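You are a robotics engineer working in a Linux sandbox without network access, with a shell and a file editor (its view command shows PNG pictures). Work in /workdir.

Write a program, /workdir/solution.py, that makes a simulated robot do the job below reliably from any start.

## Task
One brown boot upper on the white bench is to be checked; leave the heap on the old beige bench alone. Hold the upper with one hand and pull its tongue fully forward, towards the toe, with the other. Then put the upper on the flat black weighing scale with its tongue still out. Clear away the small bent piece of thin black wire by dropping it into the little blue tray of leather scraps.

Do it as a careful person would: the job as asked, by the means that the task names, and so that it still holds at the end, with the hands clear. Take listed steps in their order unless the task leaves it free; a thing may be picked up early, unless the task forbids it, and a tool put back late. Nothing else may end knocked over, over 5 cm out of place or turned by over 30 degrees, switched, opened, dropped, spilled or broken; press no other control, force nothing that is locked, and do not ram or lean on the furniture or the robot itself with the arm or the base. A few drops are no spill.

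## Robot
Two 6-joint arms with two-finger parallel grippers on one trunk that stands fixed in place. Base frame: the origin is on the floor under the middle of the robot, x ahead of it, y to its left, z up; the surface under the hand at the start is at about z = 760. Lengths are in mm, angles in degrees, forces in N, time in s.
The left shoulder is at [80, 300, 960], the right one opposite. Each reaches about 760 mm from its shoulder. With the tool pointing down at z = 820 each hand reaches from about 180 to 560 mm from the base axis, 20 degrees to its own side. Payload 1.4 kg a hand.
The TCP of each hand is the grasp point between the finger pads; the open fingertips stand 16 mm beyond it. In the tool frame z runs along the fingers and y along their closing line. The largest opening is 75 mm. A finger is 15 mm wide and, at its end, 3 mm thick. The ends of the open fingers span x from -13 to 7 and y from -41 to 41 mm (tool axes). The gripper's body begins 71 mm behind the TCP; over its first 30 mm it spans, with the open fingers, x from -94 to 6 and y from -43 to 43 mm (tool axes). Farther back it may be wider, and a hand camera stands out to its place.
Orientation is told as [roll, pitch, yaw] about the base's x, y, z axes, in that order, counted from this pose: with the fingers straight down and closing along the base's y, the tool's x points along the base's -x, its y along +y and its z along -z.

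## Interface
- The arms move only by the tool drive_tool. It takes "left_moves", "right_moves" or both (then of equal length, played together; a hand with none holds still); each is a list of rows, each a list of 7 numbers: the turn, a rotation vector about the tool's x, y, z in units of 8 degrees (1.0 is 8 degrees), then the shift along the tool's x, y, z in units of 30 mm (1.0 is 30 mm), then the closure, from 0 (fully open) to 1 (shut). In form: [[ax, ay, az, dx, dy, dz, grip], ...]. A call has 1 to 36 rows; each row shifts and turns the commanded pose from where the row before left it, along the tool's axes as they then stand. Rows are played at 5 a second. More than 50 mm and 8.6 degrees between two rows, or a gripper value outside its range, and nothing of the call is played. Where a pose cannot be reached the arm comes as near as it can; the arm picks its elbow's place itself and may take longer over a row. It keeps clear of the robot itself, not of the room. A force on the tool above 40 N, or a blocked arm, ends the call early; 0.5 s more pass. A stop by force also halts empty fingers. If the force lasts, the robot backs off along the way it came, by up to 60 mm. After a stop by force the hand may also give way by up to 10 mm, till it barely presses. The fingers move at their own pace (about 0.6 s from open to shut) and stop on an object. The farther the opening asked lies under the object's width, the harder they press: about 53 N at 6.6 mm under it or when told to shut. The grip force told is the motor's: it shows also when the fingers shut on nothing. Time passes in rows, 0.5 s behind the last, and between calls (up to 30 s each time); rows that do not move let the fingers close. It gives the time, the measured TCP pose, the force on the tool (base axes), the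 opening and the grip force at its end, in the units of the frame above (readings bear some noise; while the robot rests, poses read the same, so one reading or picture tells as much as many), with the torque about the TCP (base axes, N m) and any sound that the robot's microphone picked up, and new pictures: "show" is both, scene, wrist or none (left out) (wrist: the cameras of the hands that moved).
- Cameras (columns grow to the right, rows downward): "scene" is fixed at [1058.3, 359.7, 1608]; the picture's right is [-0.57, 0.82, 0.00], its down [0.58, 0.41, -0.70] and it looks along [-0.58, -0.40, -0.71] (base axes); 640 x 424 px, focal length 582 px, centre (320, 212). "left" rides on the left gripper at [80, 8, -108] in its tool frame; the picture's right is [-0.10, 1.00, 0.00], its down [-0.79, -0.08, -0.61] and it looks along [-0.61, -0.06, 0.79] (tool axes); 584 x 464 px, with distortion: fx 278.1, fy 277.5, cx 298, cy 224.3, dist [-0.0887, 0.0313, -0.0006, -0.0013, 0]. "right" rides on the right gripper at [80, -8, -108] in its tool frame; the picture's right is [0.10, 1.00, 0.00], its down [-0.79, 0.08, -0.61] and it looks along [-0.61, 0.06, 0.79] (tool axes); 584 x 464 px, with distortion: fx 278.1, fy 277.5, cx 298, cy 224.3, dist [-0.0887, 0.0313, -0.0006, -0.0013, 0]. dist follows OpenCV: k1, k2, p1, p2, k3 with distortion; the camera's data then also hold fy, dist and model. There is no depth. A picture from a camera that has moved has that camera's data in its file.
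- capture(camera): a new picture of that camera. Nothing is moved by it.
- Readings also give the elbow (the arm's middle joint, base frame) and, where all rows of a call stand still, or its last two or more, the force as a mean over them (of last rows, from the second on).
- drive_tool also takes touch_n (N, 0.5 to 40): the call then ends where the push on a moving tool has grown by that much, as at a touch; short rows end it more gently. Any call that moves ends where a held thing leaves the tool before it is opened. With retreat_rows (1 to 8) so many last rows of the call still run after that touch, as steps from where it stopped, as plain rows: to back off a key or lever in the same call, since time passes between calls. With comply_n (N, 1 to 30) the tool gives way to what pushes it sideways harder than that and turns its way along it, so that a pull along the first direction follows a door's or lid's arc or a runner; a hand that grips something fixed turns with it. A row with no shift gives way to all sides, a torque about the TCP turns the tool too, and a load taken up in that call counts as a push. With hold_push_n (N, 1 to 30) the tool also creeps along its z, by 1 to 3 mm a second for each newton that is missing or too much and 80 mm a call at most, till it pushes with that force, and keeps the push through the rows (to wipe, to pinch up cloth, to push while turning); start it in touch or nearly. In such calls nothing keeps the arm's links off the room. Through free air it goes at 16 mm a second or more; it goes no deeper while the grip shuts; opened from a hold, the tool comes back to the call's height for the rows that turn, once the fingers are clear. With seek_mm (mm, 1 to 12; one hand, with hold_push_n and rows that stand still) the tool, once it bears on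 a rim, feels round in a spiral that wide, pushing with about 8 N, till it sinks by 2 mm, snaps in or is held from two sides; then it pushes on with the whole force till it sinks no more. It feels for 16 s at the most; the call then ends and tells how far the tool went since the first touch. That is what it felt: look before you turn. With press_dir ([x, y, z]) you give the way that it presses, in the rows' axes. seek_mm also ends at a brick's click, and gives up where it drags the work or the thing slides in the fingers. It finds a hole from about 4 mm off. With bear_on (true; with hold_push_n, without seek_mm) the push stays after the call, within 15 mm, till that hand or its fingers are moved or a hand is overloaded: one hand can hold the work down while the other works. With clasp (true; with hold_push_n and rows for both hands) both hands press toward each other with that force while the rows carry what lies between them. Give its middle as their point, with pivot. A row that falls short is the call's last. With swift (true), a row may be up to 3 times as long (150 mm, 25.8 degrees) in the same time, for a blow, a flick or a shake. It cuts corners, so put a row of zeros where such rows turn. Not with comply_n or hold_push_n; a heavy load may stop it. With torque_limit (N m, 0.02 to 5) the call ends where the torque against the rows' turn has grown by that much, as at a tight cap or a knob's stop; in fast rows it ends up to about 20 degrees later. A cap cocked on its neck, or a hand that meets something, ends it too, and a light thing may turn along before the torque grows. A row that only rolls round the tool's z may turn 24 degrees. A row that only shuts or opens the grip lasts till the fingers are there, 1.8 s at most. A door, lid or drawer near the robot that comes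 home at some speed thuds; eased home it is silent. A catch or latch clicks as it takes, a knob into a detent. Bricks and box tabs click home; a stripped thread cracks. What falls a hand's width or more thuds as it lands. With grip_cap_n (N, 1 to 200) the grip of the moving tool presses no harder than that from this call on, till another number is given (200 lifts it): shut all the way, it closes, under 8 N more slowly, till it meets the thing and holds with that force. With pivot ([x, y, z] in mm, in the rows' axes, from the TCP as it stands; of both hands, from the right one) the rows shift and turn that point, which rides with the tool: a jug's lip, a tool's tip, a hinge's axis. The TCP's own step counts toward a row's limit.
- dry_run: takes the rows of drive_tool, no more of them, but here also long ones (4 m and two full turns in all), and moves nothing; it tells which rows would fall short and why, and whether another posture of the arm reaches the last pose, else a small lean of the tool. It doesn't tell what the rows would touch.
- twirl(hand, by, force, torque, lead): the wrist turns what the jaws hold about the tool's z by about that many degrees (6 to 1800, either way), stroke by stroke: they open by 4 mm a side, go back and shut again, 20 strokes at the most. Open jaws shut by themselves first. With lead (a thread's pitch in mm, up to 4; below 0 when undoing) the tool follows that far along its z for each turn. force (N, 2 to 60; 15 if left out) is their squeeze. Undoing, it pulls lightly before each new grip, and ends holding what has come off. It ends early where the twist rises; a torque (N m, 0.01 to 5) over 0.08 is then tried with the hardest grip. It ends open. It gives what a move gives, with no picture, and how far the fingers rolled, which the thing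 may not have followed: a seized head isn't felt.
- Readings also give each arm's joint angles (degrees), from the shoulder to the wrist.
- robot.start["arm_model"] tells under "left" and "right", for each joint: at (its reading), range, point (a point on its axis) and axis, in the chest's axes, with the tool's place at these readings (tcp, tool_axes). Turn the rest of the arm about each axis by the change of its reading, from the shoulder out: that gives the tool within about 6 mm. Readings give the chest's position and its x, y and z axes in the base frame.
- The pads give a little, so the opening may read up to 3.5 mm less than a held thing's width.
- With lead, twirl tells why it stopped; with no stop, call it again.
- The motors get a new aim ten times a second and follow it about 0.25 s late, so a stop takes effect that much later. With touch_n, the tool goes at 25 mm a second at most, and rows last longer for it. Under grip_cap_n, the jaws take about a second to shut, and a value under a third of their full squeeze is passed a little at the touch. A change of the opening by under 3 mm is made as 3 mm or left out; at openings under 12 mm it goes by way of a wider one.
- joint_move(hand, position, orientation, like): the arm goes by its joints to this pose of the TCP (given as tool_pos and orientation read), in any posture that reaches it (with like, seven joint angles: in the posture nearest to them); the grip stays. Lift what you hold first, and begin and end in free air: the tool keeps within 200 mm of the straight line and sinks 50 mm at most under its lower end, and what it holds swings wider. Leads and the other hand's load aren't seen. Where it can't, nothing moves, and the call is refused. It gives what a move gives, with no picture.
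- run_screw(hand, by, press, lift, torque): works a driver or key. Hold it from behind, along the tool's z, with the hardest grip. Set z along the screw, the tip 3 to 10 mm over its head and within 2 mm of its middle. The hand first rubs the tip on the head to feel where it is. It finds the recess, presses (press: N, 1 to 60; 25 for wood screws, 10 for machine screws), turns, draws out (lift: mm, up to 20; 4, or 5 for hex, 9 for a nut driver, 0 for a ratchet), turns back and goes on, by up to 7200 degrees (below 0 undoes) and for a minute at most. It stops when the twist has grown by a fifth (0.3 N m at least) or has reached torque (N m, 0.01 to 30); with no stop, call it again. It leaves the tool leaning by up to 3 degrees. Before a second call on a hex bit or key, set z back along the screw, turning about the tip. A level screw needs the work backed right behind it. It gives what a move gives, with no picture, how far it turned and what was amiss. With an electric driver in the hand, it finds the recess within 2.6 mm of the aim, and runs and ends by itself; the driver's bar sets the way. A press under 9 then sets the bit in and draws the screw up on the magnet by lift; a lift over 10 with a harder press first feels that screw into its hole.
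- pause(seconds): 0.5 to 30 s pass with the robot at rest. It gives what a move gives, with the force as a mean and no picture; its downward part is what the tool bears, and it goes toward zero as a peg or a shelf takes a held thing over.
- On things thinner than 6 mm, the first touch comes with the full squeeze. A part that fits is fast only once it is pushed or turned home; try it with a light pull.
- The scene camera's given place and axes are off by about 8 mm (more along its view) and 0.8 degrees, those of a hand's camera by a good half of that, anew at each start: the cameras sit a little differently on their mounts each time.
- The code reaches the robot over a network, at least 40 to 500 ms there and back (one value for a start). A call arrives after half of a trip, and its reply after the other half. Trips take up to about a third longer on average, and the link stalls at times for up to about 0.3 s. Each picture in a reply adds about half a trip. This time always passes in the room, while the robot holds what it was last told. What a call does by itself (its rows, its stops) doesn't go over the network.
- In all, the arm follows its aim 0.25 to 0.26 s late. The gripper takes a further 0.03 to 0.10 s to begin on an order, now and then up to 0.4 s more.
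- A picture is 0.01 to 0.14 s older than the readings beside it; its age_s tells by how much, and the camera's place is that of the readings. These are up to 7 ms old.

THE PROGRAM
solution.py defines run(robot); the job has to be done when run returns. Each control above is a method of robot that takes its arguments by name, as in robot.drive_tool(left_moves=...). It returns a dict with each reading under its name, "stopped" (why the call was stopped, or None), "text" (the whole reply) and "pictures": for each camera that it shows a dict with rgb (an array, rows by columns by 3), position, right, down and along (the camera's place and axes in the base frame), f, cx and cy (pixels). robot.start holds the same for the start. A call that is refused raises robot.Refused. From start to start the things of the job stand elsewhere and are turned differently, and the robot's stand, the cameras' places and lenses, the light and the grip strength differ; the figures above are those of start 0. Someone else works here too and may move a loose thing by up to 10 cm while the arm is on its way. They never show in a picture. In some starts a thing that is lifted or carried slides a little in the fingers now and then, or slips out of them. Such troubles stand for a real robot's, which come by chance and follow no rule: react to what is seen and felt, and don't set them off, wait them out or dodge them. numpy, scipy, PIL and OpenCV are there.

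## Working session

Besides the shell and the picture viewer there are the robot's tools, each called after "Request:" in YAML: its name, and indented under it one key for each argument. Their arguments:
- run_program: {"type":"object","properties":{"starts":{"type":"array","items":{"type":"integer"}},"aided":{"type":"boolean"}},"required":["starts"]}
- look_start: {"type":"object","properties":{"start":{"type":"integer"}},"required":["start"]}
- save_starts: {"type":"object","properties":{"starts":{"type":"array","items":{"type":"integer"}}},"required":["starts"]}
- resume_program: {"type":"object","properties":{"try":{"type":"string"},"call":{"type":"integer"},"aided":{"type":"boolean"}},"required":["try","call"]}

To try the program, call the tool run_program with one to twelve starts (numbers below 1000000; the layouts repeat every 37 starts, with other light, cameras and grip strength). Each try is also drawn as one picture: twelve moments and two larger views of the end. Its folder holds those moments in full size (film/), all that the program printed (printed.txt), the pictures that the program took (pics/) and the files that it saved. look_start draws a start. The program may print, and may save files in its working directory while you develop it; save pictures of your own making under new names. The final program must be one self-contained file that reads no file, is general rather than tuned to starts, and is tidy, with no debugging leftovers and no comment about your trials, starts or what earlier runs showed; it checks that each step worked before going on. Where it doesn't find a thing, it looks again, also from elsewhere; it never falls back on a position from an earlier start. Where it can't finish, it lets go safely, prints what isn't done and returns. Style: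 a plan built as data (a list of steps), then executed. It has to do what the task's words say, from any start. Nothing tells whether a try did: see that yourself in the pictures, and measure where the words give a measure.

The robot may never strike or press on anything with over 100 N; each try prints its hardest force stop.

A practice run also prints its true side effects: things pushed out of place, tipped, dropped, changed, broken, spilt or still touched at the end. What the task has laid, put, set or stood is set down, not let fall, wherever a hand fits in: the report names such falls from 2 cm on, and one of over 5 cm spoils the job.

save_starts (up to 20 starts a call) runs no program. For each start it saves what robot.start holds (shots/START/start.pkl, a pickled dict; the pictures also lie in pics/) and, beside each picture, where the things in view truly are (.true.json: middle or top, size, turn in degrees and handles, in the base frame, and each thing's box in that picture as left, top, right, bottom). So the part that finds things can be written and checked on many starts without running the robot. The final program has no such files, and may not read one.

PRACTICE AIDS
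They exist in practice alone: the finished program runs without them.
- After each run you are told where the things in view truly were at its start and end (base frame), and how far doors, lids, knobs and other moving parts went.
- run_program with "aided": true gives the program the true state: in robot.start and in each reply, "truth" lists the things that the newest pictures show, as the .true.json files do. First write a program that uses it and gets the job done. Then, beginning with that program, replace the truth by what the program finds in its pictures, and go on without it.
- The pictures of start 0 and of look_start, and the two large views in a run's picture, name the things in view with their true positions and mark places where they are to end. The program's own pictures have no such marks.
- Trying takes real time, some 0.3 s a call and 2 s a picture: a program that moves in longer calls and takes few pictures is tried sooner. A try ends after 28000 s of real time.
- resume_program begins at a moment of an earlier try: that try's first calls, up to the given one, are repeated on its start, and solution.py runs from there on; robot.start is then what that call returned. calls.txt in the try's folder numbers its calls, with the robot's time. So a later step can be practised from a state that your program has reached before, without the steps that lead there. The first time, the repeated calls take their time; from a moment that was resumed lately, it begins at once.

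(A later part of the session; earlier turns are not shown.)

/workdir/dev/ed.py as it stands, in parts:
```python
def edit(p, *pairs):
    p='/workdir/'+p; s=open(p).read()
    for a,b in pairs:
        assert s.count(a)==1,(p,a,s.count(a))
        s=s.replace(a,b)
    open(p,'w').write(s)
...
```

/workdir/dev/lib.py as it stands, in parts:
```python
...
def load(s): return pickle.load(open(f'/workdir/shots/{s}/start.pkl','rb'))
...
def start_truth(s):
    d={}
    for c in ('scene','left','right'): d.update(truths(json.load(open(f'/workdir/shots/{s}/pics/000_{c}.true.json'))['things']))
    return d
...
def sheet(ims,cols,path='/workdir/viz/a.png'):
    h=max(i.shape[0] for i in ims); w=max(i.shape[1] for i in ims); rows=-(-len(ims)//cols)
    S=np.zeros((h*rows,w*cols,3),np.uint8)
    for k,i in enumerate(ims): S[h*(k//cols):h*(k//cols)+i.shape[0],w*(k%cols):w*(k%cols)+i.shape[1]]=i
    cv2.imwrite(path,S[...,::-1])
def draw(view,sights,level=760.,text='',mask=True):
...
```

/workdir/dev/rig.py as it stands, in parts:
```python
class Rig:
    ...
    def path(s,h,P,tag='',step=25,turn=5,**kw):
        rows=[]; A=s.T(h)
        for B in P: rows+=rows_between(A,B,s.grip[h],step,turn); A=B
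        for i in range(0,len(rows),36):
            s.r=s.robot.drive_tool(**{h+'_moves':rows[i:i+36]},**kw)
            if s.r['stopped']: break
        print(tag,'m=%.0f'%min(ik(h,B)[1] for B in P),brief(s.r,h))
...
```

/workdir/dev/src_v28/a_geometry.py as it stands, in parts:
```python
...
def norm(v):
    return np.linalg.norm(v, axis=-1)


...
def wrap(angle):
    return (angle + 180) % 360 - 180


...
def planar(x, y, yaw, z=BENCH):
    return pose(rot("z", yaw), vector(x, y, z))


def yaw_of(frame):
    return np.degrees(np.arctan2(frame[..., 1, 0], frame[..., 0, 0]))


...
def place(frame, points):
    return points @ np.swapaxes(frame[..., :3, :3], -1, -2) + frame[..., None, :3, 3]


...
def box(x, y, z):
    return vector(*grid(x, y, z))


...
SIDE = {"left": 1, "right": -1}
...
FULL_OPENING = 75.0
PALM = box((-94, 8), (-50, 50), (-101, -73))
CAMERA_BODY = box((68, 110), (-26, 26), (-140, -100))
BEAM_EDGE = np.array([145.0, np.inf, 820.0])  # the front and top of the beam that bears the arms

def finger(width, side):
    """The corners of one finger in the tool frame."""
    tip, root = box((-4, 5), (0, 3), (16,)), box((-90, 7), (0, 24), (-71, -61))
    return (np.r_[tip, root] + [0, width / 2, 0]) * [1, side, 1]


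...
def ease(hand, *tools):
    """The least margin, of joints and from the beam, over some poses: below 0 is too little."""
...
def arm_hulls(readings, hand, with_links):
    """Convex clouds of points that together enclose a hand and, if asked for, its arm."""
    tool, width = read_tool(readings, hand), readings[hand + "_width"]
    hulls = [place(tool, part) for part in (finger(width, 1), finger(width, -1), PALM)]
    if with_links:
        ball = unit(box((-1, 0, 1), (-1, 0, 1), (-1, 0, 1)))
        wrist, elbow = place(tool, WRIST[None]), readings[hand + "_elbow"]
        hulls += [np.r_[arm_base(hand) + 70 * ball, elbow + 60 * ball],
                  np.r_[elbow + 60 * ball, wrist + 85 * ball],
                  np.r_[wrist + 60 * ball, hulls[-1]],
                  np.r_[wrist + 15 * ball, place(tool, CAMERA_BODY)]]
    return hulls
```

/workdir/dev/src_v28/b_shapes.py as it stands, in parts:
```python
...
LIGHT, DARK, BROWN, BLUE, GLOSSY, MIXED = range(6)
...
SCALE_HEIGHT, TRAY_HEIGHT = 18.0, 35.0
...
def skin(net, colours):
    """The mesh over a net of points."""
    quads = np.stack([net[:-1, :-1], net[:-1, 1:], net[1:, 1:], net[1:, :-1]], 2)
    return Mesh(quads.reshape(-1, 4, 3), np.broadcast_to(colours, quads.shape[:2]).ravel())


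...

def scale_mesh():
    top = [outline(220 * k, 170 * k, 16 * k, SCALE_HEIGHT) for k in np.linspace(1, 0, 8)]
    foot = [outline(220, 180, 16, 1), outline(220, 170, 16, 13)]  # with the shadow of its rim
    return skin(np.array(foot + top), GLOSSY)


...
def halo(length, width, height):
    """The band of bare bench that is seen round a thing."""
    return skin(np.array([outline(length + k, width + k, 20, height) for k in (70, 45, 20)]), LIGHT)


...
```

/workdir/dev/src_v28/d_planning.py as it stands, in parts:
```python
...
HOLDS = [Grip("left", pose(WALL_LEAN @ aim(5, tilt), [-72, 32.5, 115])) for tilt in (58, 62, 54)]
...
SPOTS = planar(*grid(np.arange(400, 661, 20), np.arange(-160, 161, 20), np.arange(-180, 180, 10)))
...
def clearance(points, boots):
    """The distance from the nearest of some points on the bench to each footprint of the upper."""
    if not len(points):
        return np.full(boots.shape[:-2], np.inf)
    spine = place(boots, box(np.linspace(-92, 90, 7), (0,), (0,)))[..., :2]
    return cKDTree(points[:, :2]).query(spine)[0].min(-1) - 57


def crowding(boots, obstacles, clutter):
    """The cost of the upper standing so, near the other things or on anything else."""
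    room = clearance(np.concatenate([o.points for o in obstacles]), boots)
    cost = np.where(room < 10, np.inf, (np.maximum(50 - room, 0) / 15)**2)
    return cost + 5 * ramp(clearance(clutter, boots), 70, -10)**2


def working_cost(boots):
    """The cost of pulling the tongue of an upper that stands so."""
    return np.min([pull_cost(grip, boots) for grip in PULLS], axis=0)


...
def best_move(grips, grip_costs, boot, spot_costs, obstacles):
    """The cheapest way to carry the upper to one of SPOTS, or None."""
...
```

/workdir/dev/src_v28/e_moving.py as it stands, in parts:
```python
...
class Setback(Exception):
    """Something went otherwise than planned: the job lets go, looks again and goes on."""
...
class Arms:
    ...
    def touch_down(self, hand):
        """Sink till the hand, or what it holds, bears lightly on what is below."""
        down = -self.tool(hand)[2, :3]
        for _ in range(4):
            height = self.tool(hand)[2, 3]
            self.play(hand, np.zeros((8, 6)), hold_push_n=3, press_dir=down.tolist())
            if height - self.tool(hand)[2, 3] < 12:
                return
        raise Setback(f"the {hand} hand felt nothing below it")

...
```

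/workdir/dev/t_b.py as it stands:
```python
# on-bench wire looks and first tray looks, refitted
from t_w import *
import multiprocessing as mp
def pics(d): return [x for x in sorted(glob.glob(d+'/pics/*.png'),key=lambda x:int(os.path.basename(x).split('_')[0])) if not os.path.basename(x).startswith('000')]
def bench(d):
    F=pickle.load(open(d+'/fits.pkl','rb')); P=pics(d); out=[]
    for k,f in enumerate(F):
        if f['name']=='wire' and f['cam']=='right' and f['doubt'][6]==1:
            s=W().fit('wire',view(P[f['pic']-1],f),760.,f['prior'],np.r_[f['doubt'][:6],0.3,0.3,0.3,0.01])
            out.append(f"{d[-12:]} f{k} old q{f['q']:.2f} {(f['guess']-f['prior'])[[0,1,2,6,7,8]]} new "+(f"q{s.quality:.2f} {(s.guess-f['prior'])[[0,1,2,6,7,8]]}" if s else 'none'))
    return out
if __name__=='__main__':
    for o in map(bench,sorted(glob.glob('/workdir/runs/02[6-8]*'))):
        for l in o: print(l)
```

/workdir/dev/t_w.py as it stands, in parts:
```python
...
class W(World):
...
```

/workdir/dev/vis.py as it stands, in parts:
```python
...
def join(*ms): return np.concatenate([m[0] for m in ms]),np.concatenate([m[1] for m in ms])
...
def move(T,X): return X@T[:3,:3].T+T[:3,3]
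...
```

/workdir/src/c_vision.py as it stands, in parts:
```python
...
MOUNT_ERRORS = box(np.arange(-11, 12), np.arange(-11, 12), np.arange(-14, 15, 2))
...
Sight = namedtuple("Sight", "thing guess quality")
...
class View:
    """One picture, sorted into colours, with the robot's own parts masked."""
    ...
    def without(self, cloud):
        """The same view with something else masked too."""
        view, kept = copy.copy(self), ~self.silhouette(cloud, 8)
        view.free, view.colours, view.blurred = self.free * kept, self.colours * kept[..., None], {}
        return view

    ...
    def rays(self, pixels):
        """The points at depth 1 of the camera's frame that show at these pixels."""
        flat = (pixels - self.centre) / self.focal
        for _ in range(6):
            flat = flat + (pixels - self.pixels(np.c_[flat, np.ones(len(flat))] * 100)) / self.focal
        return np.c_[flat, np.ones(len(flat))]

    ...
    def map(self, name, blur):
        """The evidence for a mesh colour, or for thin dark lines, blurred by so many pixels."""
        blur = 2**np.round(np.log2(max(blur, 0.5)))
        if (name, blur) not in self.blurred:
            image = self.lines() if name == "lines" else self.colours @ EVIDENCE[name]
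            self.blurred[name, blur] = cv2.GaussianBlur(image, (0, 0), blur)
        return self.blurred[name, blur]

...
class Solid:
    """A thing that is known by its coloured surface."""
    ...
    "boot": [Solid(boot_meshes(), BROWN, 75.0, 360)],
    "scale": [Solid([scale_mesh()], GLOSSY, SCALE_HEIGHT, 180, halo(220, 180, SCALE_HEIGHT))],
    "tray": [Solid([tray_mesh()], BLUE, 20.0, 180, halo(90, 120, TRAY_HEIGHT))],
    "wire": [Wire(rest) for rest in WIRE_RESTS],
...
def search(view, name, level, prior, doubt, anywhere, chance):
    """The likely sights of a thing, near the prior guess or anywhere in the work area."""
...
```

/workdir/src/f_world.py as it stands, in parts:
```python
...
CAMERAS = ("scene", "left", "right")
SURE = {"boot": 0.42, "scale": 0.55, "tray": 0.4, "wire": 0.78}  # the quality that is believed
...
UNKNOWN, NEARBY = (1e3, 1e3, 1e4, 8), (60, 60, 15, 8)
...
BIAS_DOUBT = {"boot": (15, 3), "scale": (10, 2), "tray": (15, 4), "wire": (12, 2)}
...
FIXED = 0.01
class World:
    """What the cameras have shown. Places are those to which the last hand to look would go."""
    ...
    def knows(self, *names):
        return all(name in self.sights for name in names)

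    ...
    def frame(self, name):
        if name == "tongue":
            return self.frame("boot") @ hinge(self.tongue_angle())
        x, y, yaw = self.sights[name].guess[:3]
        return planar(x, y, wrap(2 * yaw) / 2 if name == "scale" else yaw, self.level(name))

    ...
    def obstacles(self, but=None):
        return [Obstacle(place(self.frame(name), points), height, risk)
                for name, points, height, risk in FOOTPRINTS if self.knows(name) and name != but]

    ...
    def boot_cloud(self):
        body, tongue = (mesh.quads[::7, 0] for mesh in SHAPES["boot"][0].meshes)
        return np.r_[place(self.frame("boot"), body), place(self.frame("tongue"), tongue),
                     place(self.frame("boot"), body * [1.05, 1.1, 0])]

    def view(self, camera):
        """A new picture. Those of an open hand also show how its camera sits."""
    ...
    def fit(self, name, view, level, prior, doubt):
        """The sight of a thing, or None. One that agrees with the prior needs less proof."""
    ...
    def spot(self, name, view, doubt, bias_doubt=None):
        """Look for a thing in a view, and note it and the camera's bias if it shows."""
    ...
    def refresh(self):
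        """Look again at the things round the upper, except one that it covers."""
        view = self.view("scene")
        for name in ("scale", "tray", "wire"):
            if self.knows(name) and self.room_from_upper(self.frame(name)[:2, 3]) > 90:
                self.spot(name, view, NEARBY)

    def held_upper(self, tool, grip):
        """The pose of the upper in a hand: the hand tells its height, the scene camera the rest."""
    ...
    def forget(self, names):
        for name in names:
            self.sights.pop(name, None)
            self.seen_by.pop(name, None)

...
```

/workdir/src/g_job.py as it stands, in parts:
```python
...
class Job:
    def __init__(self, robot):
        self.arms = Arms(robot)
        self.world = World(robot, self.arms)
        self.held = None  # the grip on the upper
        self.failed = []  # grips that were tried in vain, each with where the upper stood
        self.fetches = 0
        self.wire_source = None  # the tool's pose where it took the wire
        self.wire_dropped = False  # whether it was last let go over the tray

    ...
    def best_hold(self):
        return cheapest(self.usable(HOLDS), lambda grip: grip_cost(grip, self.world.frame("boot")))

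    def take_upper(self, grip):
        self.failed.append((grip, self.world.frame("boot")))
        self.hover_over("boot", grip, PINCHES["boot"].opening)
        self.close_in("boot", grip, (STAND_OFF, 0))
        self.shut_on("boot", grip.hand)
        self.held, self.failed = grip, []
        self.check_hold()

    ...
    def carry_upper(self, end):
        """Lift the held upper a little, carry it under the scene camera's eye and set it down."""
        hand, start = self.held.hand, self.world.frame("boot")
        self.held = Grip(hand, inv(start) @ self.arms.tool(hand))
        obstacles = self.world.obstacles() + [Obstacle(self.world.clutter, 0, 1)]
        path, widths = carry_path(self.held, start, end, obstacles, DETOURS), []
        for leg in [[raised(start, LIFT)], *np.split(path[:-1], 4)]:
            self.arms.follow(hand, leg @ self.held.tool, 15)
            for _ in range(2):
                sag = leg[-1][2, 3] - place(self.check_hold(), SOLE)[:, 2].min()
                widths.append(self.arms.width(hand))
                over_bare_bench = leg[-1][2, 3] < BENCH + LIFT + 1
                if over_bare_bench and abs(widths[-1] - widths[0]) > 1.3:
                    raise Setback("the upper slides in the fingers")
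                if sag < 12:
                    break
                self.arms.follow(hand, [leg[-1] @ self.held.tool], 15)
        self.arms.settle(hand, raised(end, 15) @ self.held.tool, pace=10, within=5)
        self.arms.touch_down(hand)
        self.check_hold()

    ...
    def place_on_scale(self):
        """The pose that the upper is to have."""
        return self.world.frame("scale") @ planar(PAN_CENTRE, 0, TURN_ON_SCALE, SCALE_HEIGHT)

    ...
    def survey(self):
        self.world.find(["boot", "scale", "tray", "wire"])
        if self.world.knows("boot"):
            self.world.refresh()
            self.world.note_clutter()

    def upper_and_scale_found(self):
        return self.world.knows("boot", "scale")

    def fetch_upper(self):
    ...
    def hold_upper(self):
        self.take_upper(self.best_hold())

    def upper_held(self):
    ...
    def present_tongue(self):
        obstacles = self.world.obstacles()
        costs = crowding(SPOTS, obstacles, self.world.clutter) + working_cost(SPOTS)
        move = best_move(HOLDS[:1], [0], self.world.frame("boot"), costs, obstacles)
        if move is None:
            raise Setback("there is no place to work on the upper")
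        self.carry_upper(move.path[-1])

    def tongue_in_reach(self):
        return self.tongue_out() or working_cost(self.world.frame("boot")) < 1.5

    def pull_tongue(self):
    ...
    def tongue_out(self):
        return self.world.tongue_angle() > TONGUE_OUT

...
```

View /workdir/viz/a.png

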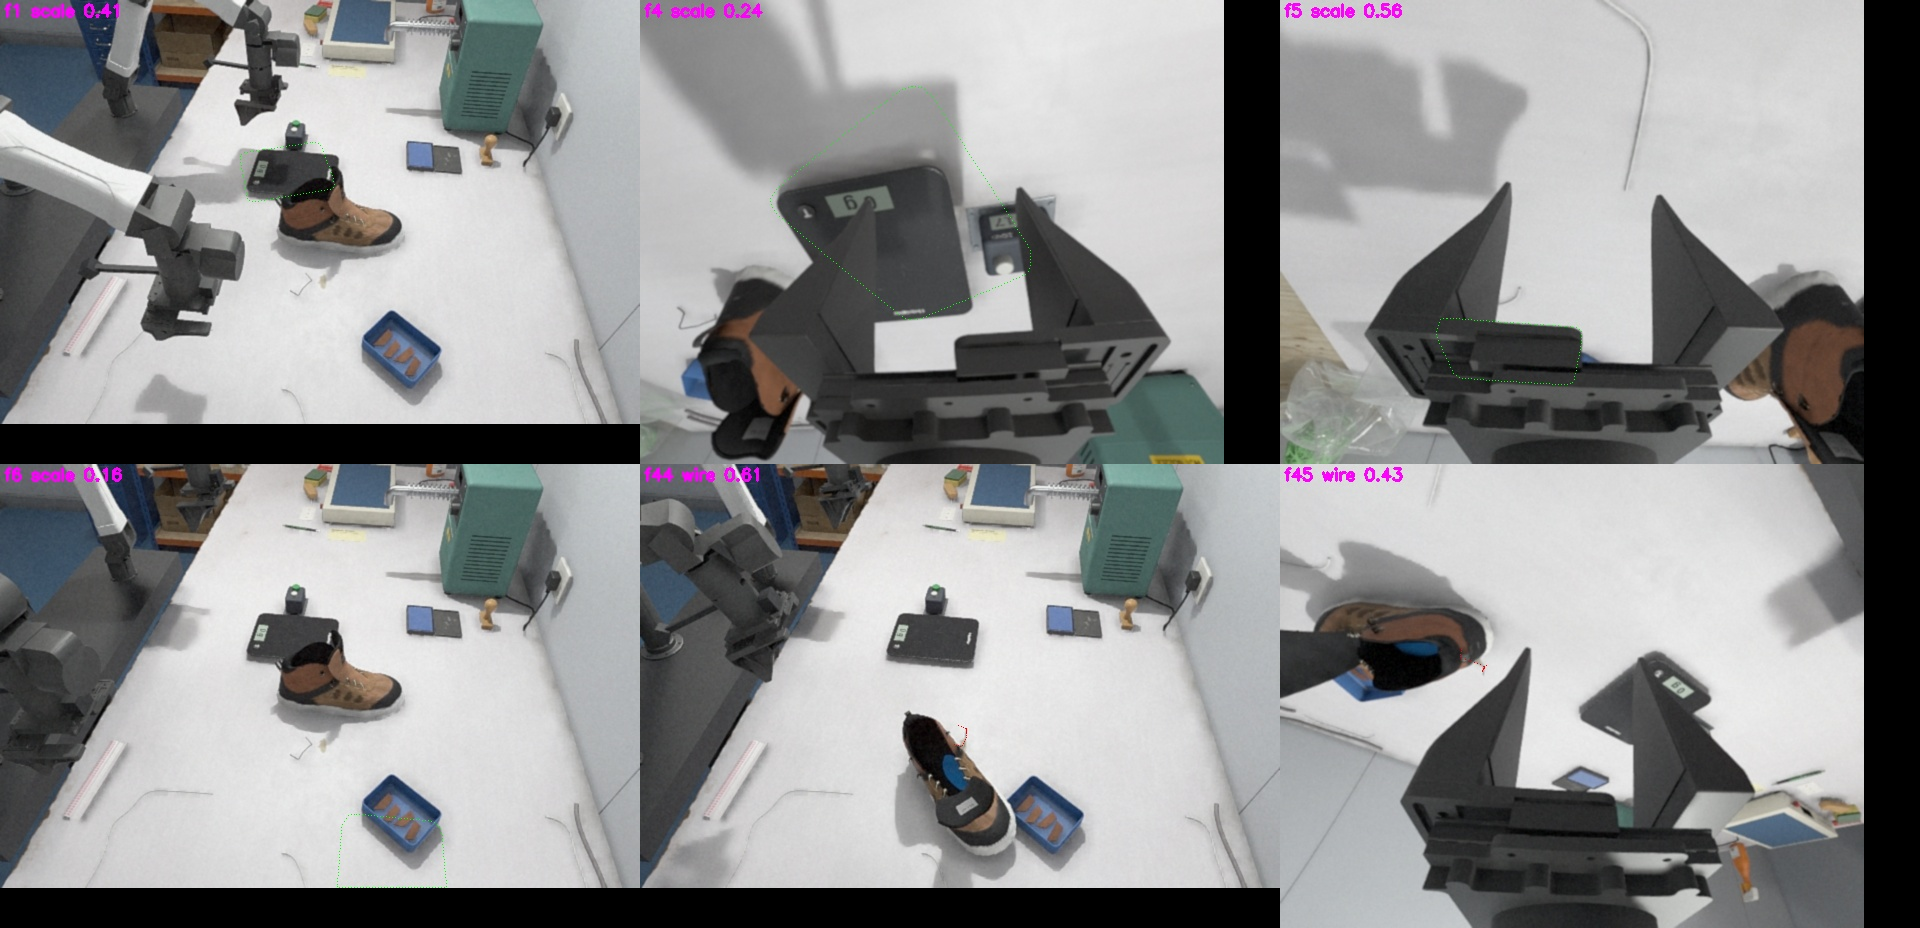

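```bash
cd /workdir/dev; export OMP_NUM_THREADS=1 OPENBLAS_NUM_THREADS=1; python - <<'E'
from ed import *
edit('src/a_geometry.py',
('''PALM = box((-94, 8), (-50, 50), (-101, -73))
''','''PALM = box((-94, 8), (-50, 50), (-101, -73))
FINGER_RAILS = box((-90, 7), (-45, 45), (-73, -61))
'''),
('''    hulls = [place(tool, part) for part in (finger(width, 1), finger(width, -1), PALM)]
''','''    parts = finger(width, 1), finger(width, -1), FINGER_RAILS, PALM
    hulls = [place(tool, part) for part in parts]
'''))
edit('src/b_shapes.py',
('def scale_mesh():','def scale_mesh(colour):'),
('return skin(np.array(foot + top), GLOSSY)','return skin(np.array(foot + top), colour)'))
edit('src/c_vision.py',
('''    "scale": [Solid([scale_mesh()], GLOSSY, SCALE_HEIGHT, 180, halo(220, 180, SCALE_HEIGHT))],
''','''    "scale": [Solid([scale_mesh(colour)], colour, SCALE_HEIGHT, 180, halo(220, 180, SCALE_HEIGHT))
              for colour in (DARK, GLOSSY)],
'''))
E
cat > t_m.py <<'E'
from t_b import *
ims=[]
for d,ks in (('030_start192',(4,5)),('030_start193',(5,)),('030_start200',(6,)),('028_start149',(44,53))):
    d='/workdir/runs/'+d; F=pickle.load(open(d+'/fits.pkl','rb')); P=pics(d)
    for k in ks:
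        f=F[k]; ims.append(draw(view(P[f['pic']-1],f),[]))
sheet(ims,3)
E
python t_m.py
```

```text
(no output)
```

View /workdir/viz/a.png

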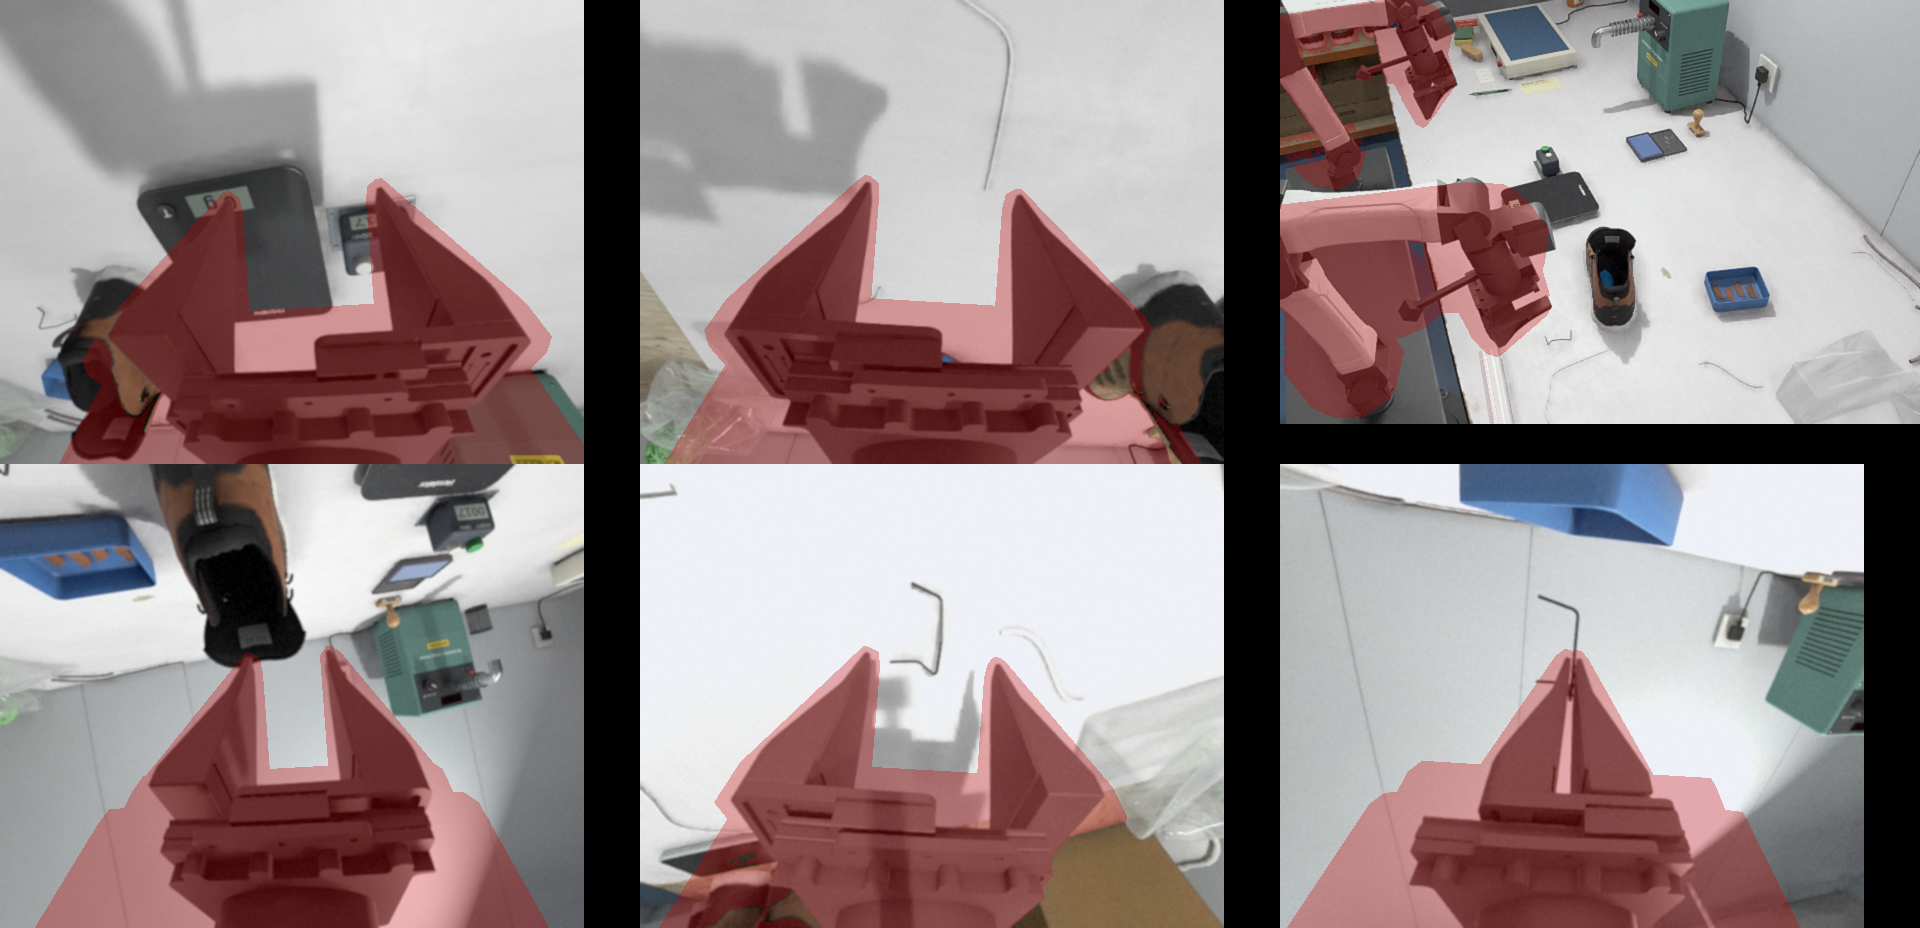

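```bash
cd /workdir/dev; export OMP_NUM_THREADS=1 OPENBLAS_NUM_THREADS=1; sed -i 's/FINGER_RAILS = box((-90, 7), (-45, 45), (-73, -61))/FINGER_RAILS = box((-90, 7), (-25, 25), (-73, -63))/' ../src/a_geometry.py
cat > t_s.py <<'E'
# scale anywhere, per variant: quality and error
from t_b import *
import multiprocessing as mp
def one(s):
    st=load(s); T=start_truth(s); out=[]
    class R: start=st
    class A: readings=st; bias={h:np.zeros(6) for h in SIDE}
    w=World(R,A); views={}
    for c in CAMERAS:
        me=(0,0,0)
        if c in SIDE: me=MOUNT_ERRORS[np.argmax(100*np.mean(w.votes[c],0)-norm(MOUNT_ERRORS/[3.3,3.5,5])**2/2)]
        views[c]=View(st['pictures'][c],c,st,w.whites[c],me)
    w.spot('boot',views['scene'],UNKNOWN)
    for c in CAMERAS:
        v=views[c]; bias=w.scene_bias if c=='scene' else np.zeros(6); hl=(FIXED,FIXED) if c=='scene' else BIAS_DOUBT['scale']
        if w.knows('boot'): v=v.without(w.boot_cloud()-bias[:3])
        S=search(v,'scale',760.,np.r_[600,0,0,0,bias],np.array((*UNKNOWN,FIXED,FIXED,hl[0],hl[1],hl[1],FIXED)),True,w.chance)
        r={}
        for x in S[1:]: r[x.thing.colour]=(float(x.quality),bool(norm(x.guess[:2]-T['scale'][:2])<50 and abs(wrap(2*x.guess[2])/2)<8),x.guess[:3].round().tolist())
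        out.append((s,c,r))
    return out
if __name__=='__main__':
    with mp.Pool(2) as p: R=sum(p.map(one,STARTS),[])
    pickle.dump(R,open('/tmp/sc.pkl','wb'))
    for c in CAMERAS:
        for k in (DARK,GLOSSY):
            x=[(r[k],s) for s,cc,r in R if cc==c and k in r]
            ok=[a[0] for a,s in x if a[1]]; bad=sorted([(round(a[0],2),s,a[2]) for a,s in x if not a[1]])
            print(c,k,'right',len(ok),'over',sum(q>.55 for q in ok),np.percentile(ok,[0,10,50])*100 if ok else '','false',bad[-3:])
        best=[max(r.values()) for s,cc,r in R if cc==c and r]
        print(c,'best: found',sum(b[0]>.55 and b[1] for b in best),'false',sum(b[0]>.55 and not b[1] for b in best))
E
timeout 570 python t_s.py
```

```text
scene 1 right 51 over 31 [38.  45.2 59.4] false [(0.41, 26, [439.0, 191.0, 7.0]), (0.51, 35, [546.0, 179.0, -89.0]), (0.58, 1009, [392.0, 223.0, 90.0])]
scene 4 right 56 over 53 [52.8 60.5 72.7] false [(0.37, 1018, [411.0, 19.0, 143.0])]
scene best: found 53 false 0
left 1 right 55 over 55 [55.8 65.7 73.7] false [(0.11, 27, [560.0, 147.0, -70.0]), (0.46, 1006, [494.0, 256.0, -85.0])]
left 4 right 51 over 50 [38.2 66.3 77.5] false [(0.39, 29, [502.0, 243.0, -84.0]), (0.44, 3, [537.0, 169.0, 85.0]), (0.47, 1016, [460.0, 222.0, -183.0])]
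left best: found 57 false 0
right 1 right 36 over 34 [51.9 59.  70.3] false [(0.59, 20, [616.0, 233.0, -7.0]), (0.61, 9, [496.0, 223.0, -86.0]), (0.61, 21, [581.0, 183.0, 89.0])]
right 4 right 35 over 32 [50.  56.2 70.1] false [(0.57, 29, [580.0, 119.0, -94.0]), (0.61, 9, [484.0, 211.0, 93.0]), (0.62, 21, [577.0, 181.0, -91.0])]
right best: found 36 false 6
```

```bash
cd /workdir/dev; export OMP_NUM_THREADS=1 OPENBLAS_NUM_THREADS=1; python - <<'E'
from ed import *
edit('src/f_world.py',
('''        """Look again at the things round the upper, except one that it covers."""
''','''        """Look again at the things that the upper leaves free, and elsewhere if they seem gone."""
'''),
('''                self.spot(name, view, NEARBY)

    def held''','''                if not self.spot(name, view, NEARBY) or self.sights[name].quality < SURE[name]:
                    self.spot(name, view, UNKNOWN)

    def held'''))
edit('src/g_job.py',
('''        self.world.refresh()
        self.carry_upper(self.place_on_scale())
''','''        self.world.refresh()
        if ease("left", self.place_on_scale() @ self.held.tool) < -5:
            self.world.forget(["scale"])
            raise Setback("the scale seems to be out of reach")
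        self.carry_upper(self.place_on_scale())
'''))
E
cat > t_m.py <<'E'
from t_b import *
d='/workdir/runs/030_start192'; F=pickle.load(open(d+'/fits.pkl','rb')); P=pics(d)
w=W(); w.sights={'boot':Sight(None,F[0]['guess'],1)}; w.scene_bias=F[0]['guess'][4:]
for k in (1,4,5,6,28):
    f=F[k]; v=view(P[f['pic']-1],f)
    if k<28: v=v.without(w.boot_cloud()-f['prior'][4:7])
    s=w.fit('scale',v,760.,f['prior'],(*UNKNOWN,*f['doubt'][4:])); print(k,f['cam'],s and (s.thing.colour,round(float(s.quality),2),s.guess[:3]))
# least ease over the scale in past runs
for d in sorted(glob.glob('/workdir/runs/029*')+glob.glob('/workdir/runs/030*')):
    F=pickle.load(open(d+'/fits.pkl','rb')); f=[f for f in F if f['name']=='scale' and f['ok']][-1]
    T=planar(*f['guess'][:2],wrap(2*f['guess'][2])/2)@planar(18,0,-20,18)
    print(d[-3:],[round(float(ease('left',T@h.tool))) for h in HOLDS],end='; ')
E
python t_m.py; grep -B25 -A3 "Setback" ../runs/030_start200/log.txt | cut -c1-150 | grep -v "^   c" ; cat ../runs/030_start200/log.txt | awk '/^pick_wire/{p=1} p' | head -40 | cut -c1-150
```

```text
1 scene None
4 left (1, 0.64, array([538.8, 213.6,   4.4]))
5 right None
6 scene (4, 0.64, array([521. , 194.8,  -0.3]))
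28 scene (4, 0.68, array([534.6, 218.9,  -0.1]))
186 [46, 42, 50]; 187 [34, 30, 37]; 188 [49, 45, 49]; 189 [35, 32, 39]; 190 [13, 9, 16]; 191 [19, 15, 23]; 202 [35, 31, 39]; 208 [45, 41, 49]; 216 [50, 46, 49]; 217 [32, 29, 36]; 192 [-100, -98, -101]; 193 [38, 34, 42]; 194 [35, 32, 39]; 195 [12, 8, 16]; 196 [40, 37, 44]; 197 [13, 10, 17]; 198 [41, 38, 45]; 199 [29, 25, 33]; 200 [25, 22, 29]; 201 [22, 18, 26]; 203 [21, 17, 25]; 224 [33, 29, 37];   f58 boot/scene q0.83 [471 310 -20 74] b[2.3 0.0 -0.0]   
pick_wire
  f59 wire/right q0.98 [480 -35 -59 0] b[-6.9 0.3 0.4]   
  f60 wire/right q0.90 [476 -34 -58 -0] b[-6.2 -1.8 -0.8]   
  f61 wire/right q0.86 [471 -32 -57 0] b[-5.2 -1.2 0.6]   
  f62 wire/right q0.46 NO [440 -152 -9 5] b[-22.3 -1.4 0.6]   
shut_on wire right
!! Setback the right hand missed the wire
recover
pick_wire
   c144 t302 n16 r[397 -70 977][3 -10 -40] F[-6 -4 -4] w54.7 m11   
   c145 t303 n1 r[402 -67 976][3 -10 -40] F[-7 -5 -4] w54.7 m10   
   c146 t304 n3 r[403 -67 976][3 -10 -40] F[-1 1 1] w65.7 m10 {'grip_cap_n': 200}  
  f59 wire/right q0.98 [480 -35 -59 0] b[-6.9 0.3 0.4]   
   c148 t309 n9 r[469 -27 874][4 -10 -41] F[-7 -6 -0] w65.7 m4   
  f60 wire/right q0.90 [476 -34 -58 -0] b[-6.2 -1.8 -0.8]   
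   c150 t314 n4 r[478 -27 828][5 -8 -40] F[0 1 1] w65.7 m6   
   c151 t315 n1 r[474 -30 819][4 -7 -40] F[-1 -1 -0] w65.7 m7   
  f61 wire/right q0.86 [471 -32 -57 0] b[-5.2 -1.2 0.6]   
   c153 t320 n1 r[476 -30 804][4 -8 -40] F[-0 0 0] w65.7 m8   
   c154 t321 n1 r[476 -30 802][4 -9 -39] F[7 5 -0] w65.7 m8   
   c155 t322 n1 r[474 -30 802][4 -9 -39] F[2 1 -2] w65.7 m8   
   c156 t323 n1 r[476 -29 808][5 -9 -39] F[8 5 -3] w65.7 m8   
   c157 t326 n8 r[483 -25 802][7 -10 -40] F[1 0 2] w65.7 m9 {'hold_push_n': 3}  
  f62 wire/right q0.46 NO [440 -152 -9 5] b[-22.3 -1.4 0.6]   
   c159 t330 n1 r[480 -27 802][6 -10 -39] F[-4 -2 -2] w65.7 m9   
   c160 t332 n1 r[484 -24 810][7 -10 -40] F[6 3 2] w65.7 m8   
shut_on wire right
   c161 t334 n3 r[484 -24 808][7 -10 -40] F[0 1 -0] w0.0 m8 {'grip_cap_n': 200}  
!! Setback the right hand missed the wire
recover
   c162 t338 n15 r[406 -57 991][6 -10 -39] F[5 2 2] w0.0 m8   
   c163 t340 n16 r[376 -205 1066][4 -10 -23] F[3 1 3] w0.0 m1   
   c164 t344 n12 r[274 -342 1031][2 -10 -0] F[5 0 4] w0.0 m9   
  f63 boot/scene q0.84 [471 310 -20 74] b[2.3 0.0 -0.0]   
  f64 tray/scene q0.74 [585 -73 -184 -0] b[2.3 0.0 -0.0]   
  f65 wire/scene q1.00 [461 -47 -59 0] b[2.3 0.0 -0.0]   
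pick_wire
   c166 t351 n16 r[351 -241 1067][4 -9 -19] F[-5 -2 -4] w0.0 m0   
   c167 t355 n13 r[393 -73 998][4 -9 -40] F[-4 -3 -2] w0.0 m8   
   c168 t357 n3 r[394 -72 998][5 -9 -41] F[0 1 -0] w66.1 m8 {'grip_cap_n': 200}  
  f66 wire/right q0.98 [479 -41 -57 0] b[-11.0 -1.3 -0.0]   
   c170 t362 n10 r[468 -34 878][4 -9 -40] F[-9 -5 -2] w66.1 m5   
  f67 wire/right q0.91 [475 -37 -57 0] b[-6.3 -2.5 -0.3]   
   c172 t367 n4 r[479 -30 826][6 -8 -40] F[-3 -3 2] w66.1 m7   
   c173 t368 n1 r[470 -35 812][4 -7 -39] F[6 3 -0] w66.1 m9   
   c174 t369 n1 r[471 -34 819][5 -7 -39] F[-6 -3 -1] w66.1 m9   
   c175 t370 n1 r[474 -32 824][5 -8 -39] F[3 2 -1] w66.1 m8   
  f68 wire/right q0.87 [471 -33 -57 0] b[-7.2 -2.7 0.1]   
```

```bash
cd /workdir/dev; python - <<'E'
import glob,re
out={'l':[],'r':[]}
for d in sorted(glob.glob('/workdir/runs/02[89]*')+glob.glob('/workdir/runs/030*')):
    if d.endswith('192'): continue
    z={}; seq=[]; last=None
    for l in open(d+'/log.txt'):
        m=re.search(r' ([lr])\[(-?\d+) (-?\d+) (-?\d+)\].*F\[(\S+) (\S+) (\S+)\] w(\S+)',l)
        if not m: continue
        h,zz=m.group(1),int(m.group(4))
        if 'hold_push' in l: seq.append(f"{z[h]-zz}"); last=(h,float(m.group(8)),m.group(7))
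        elif seq: out['r' if last[1]>15 else 'l'].append('/'.join(seq)+f"({last[2]})"); seq=[]
        z[h]=zz
print('boot/tow',' '.join(out['l'])); print('wire',' '.join(out['r']))
E
grep -A28 -m1 "present_tongue" ../runs/030_start200/log.txt | grep -v "^   c" | cut -c1-120;  grep  "present_tongue\|carry_upper" ../runs/030_start200/log.txt
```

```text
boot/tow 1(5) 17/0(5) 14/0(5) 6(4) 19/1(4) 21/3(4) 8(5) 11(2) 13/2(3) 18/0(4) 0(5) 13/1(4) 20/2(5) 2(4) 12/0(5) 19/-1(4) 8(2) 16/1(6) 17/2(3) 16/0(5) 4(5) 6(2) 16/1(1) 1(4) 5(3) 12/2(4) 10(2) 13/0(5) 1(4) 15/0(4) 23/-1(3) 1(6) 12/2(3) 15/1(4) 15/1(4) 11(2) 16/2(4) 3(5) 18/4(3) 11(2) 15/0(5) 12/0(5) 13/-1(4) 3(4) 2(2) 11(3) 7(3) 15/4(2) 8(3) 17/2(4) 5(2) 19/1(3) 6(1) 15/2(4) -1(2) 12(3) 17/-2(5) 12/0(5) 9(1) 4(5) 1(6) 7(2) 15/3(4) 13/0(4) 20/0(9) 18/0(5) 17/0(6) 18/0(6) 16/0/0(6) 16/0(5) 1(4) 9(2) 17/2(4) 0(4) 11(2) 18/2(3) 5(4) 15/4(4)
wire 19/9(6) 19/13/0(6) 21/12/0(5) 19/22/0(7) 23/3(5) 22/8(5) 20/9(6) 22/8(6) 20/1(6) 20/0(4) 20/7(5) 20/6(5) 18/5(6) 19/8(5) 20/4(5) 21/7(5) 19/6(5) 21/9(6) 20/14/0(6) 23/9(7) 20/6(5) 20/8(5) 21/11(5) 22/6(5) 16/1(5) 21/6(6) 6(2) 19/10(5) 20/9(5) 24/1(6) 21/10(5)
present_tongue
carry_upper [420 100 -10]
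  f11 boot/scene q0.83 [576 93 2 2] b[2.3 -0.9 -2.2] h11  
  f12 boot/scene q0.82 [582 88 2 2] b[2.3 -0.5 -1.4] h28  
  f13 boot/scene q0.85 [548 92 -0 2] b[2.3 0.1 0.6] h33  
  f14 boot/scene q0.85 [502 95 -4 2] b[2.3 -0.2 0.7] h29  
  f15 boot/scene q0.85 [462 100 -7 2] b[2.3 -0.1 0.2] h28  
  f16 boot/scene q0.81 [421 99 -10 2] b[2.3 -0.0 0.3] h31  
  f17 boot/scene q0.86 [420 99 -10 2] b[2.3 0.2 0.4] h1  
present_tongue
carry_upper [420 100 -10]
  f18 boot/scene q0.83 [417 102 -10 2] b[2.3 -0.1 -0.1] h20  
  f19 boot/scene q0.83 [421 99 -10 2] b[2.3 0.1 -0.3] h30  
  f20 boot/scene q0.80 [421 99 -10 2] b[2.3 0.3 -0.1] h30  
  f21 boot/scene q0.82 [421 99 -10 2] b[2.3 0.2 -0.1] h31  
present_tongue
carry_upper [420 100 -10]
present_tongue
carry_upper [420 100 -10]
present_tongue
carry_upper [420 100 -10]
present_tongue
carry_upper [420 100 -10]
carry_upper [467 305 -21]
```

```bash
cd /workdir/dev; export OMP_NUM_THREADS=1 OPENBLAS_NUM_THREADS=1; python - <<'E'
import glob,re
for d in sorted(glob.glob('/workdir/runs/02[4-9]*')+glob.glob('/workdir/runs/030*')):
    n=open(d+'/log.txt').read().count('\npresent_tongue')
    if n>1: print(d[-12:],n,re.findall(r'present_tongue\ncarry_upper (\[.*?\])',open(d+'/log.txt').read())[:3])
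E
cat > t_p.py <<'E'
from t_b import *
WC=working_cost(SPOTS)
for s in range(37):
    T=start_truth(s); w=W(); w.sights={n:Sight(None,np.r_[T[n],np.zeros(7)],1) for n in ('boot','scale','tray','wire') if n in T}
    obs=w.obstacles(); cr=crowding(SPOTS,obs,np.zeros((0,2))); boot=w.frame('boot')
    if abs(yaw_of(boot))>60: boot=planar(480,20,0)
    line=''
    for k in (1,2,4):
        m=best_move(HOLDS[:1],[0],boot,cr+k*WC,obs); e=m.path[-1]
        line+=f" | {e[0,3]:.0f} {e[1,3]:.0f} {yaw_of(e):.0f} w{working_cost(e):.1f} room{clearance(np.concatenate([o.points for o in obs]),e):.0f}"
    if float(line.split(' w')[1][:3])>0.7: print(s,line)
E
python t_p.py
```

```text
024_start117 2 ['[420 60 -10]', '[420 60 -10]']
030_start200 4 ['[420 100 -10]', '[420 100 -10]', '[420 100 -10]']
34  | 420 0 -10 w0.9 room37 | 640 -60 -60 w0.0 room41 | 640 -60 -60 w0.0 room41
```

```bash
cd /workdir/dev; python - <<'E'
from ed import *
edit('src/g_job.py',
('''        self.fetches = 0
''','''        self.fetches = 0
        self.presented = False  # whether the held upper was stood where it is for the right hand
'''),
('''        self.take_upper(self.best_hold())
''','''        self.presented = False
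        self.take_upper(self.best_hold())
'''),
('''        obstacles = self.world.obstacles()
        costs = crowding(SPOTS, obstacles, self.world.clutter) + working_cost(SPOTS)
''','''        obstacles, work = self.world.obstacles(), working_cost(SPOTS)
        costs = crowding(SPOTS, obstacles, self.world.clutter) + np.where(work < 2, work, np.inf)
'''),
('''            raise Setback("there is no place to work on the upper")
        self.carry_upper(move.path[-1])
''','''            raise Setback("there is no place to work on the upper")
        self.carry_upper(move.path[-1])
        self.presented = True
'''),
('''        return self.tongue_out() or working_cost(self.world.frame("boot")) < 1.5
''','''        """A strained pull will do only where the upper was stood for it."""
        limit = np.inf if self.presented else 1.5
        return self.tongue_out() or working_cost(self.world.frame("boot")) < limit
'''))
edit('src/e_moving.py',
('''        for _ in range(4):
            height''','''        for _ in range(6):
            height'''),
('''[2, 3] < 12:
                return''','''[2, 3] < 4:
                return'''))
E
awk 'length>100' ../src/*.py; ./build.sh debug
```

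```text
1733 lines
```

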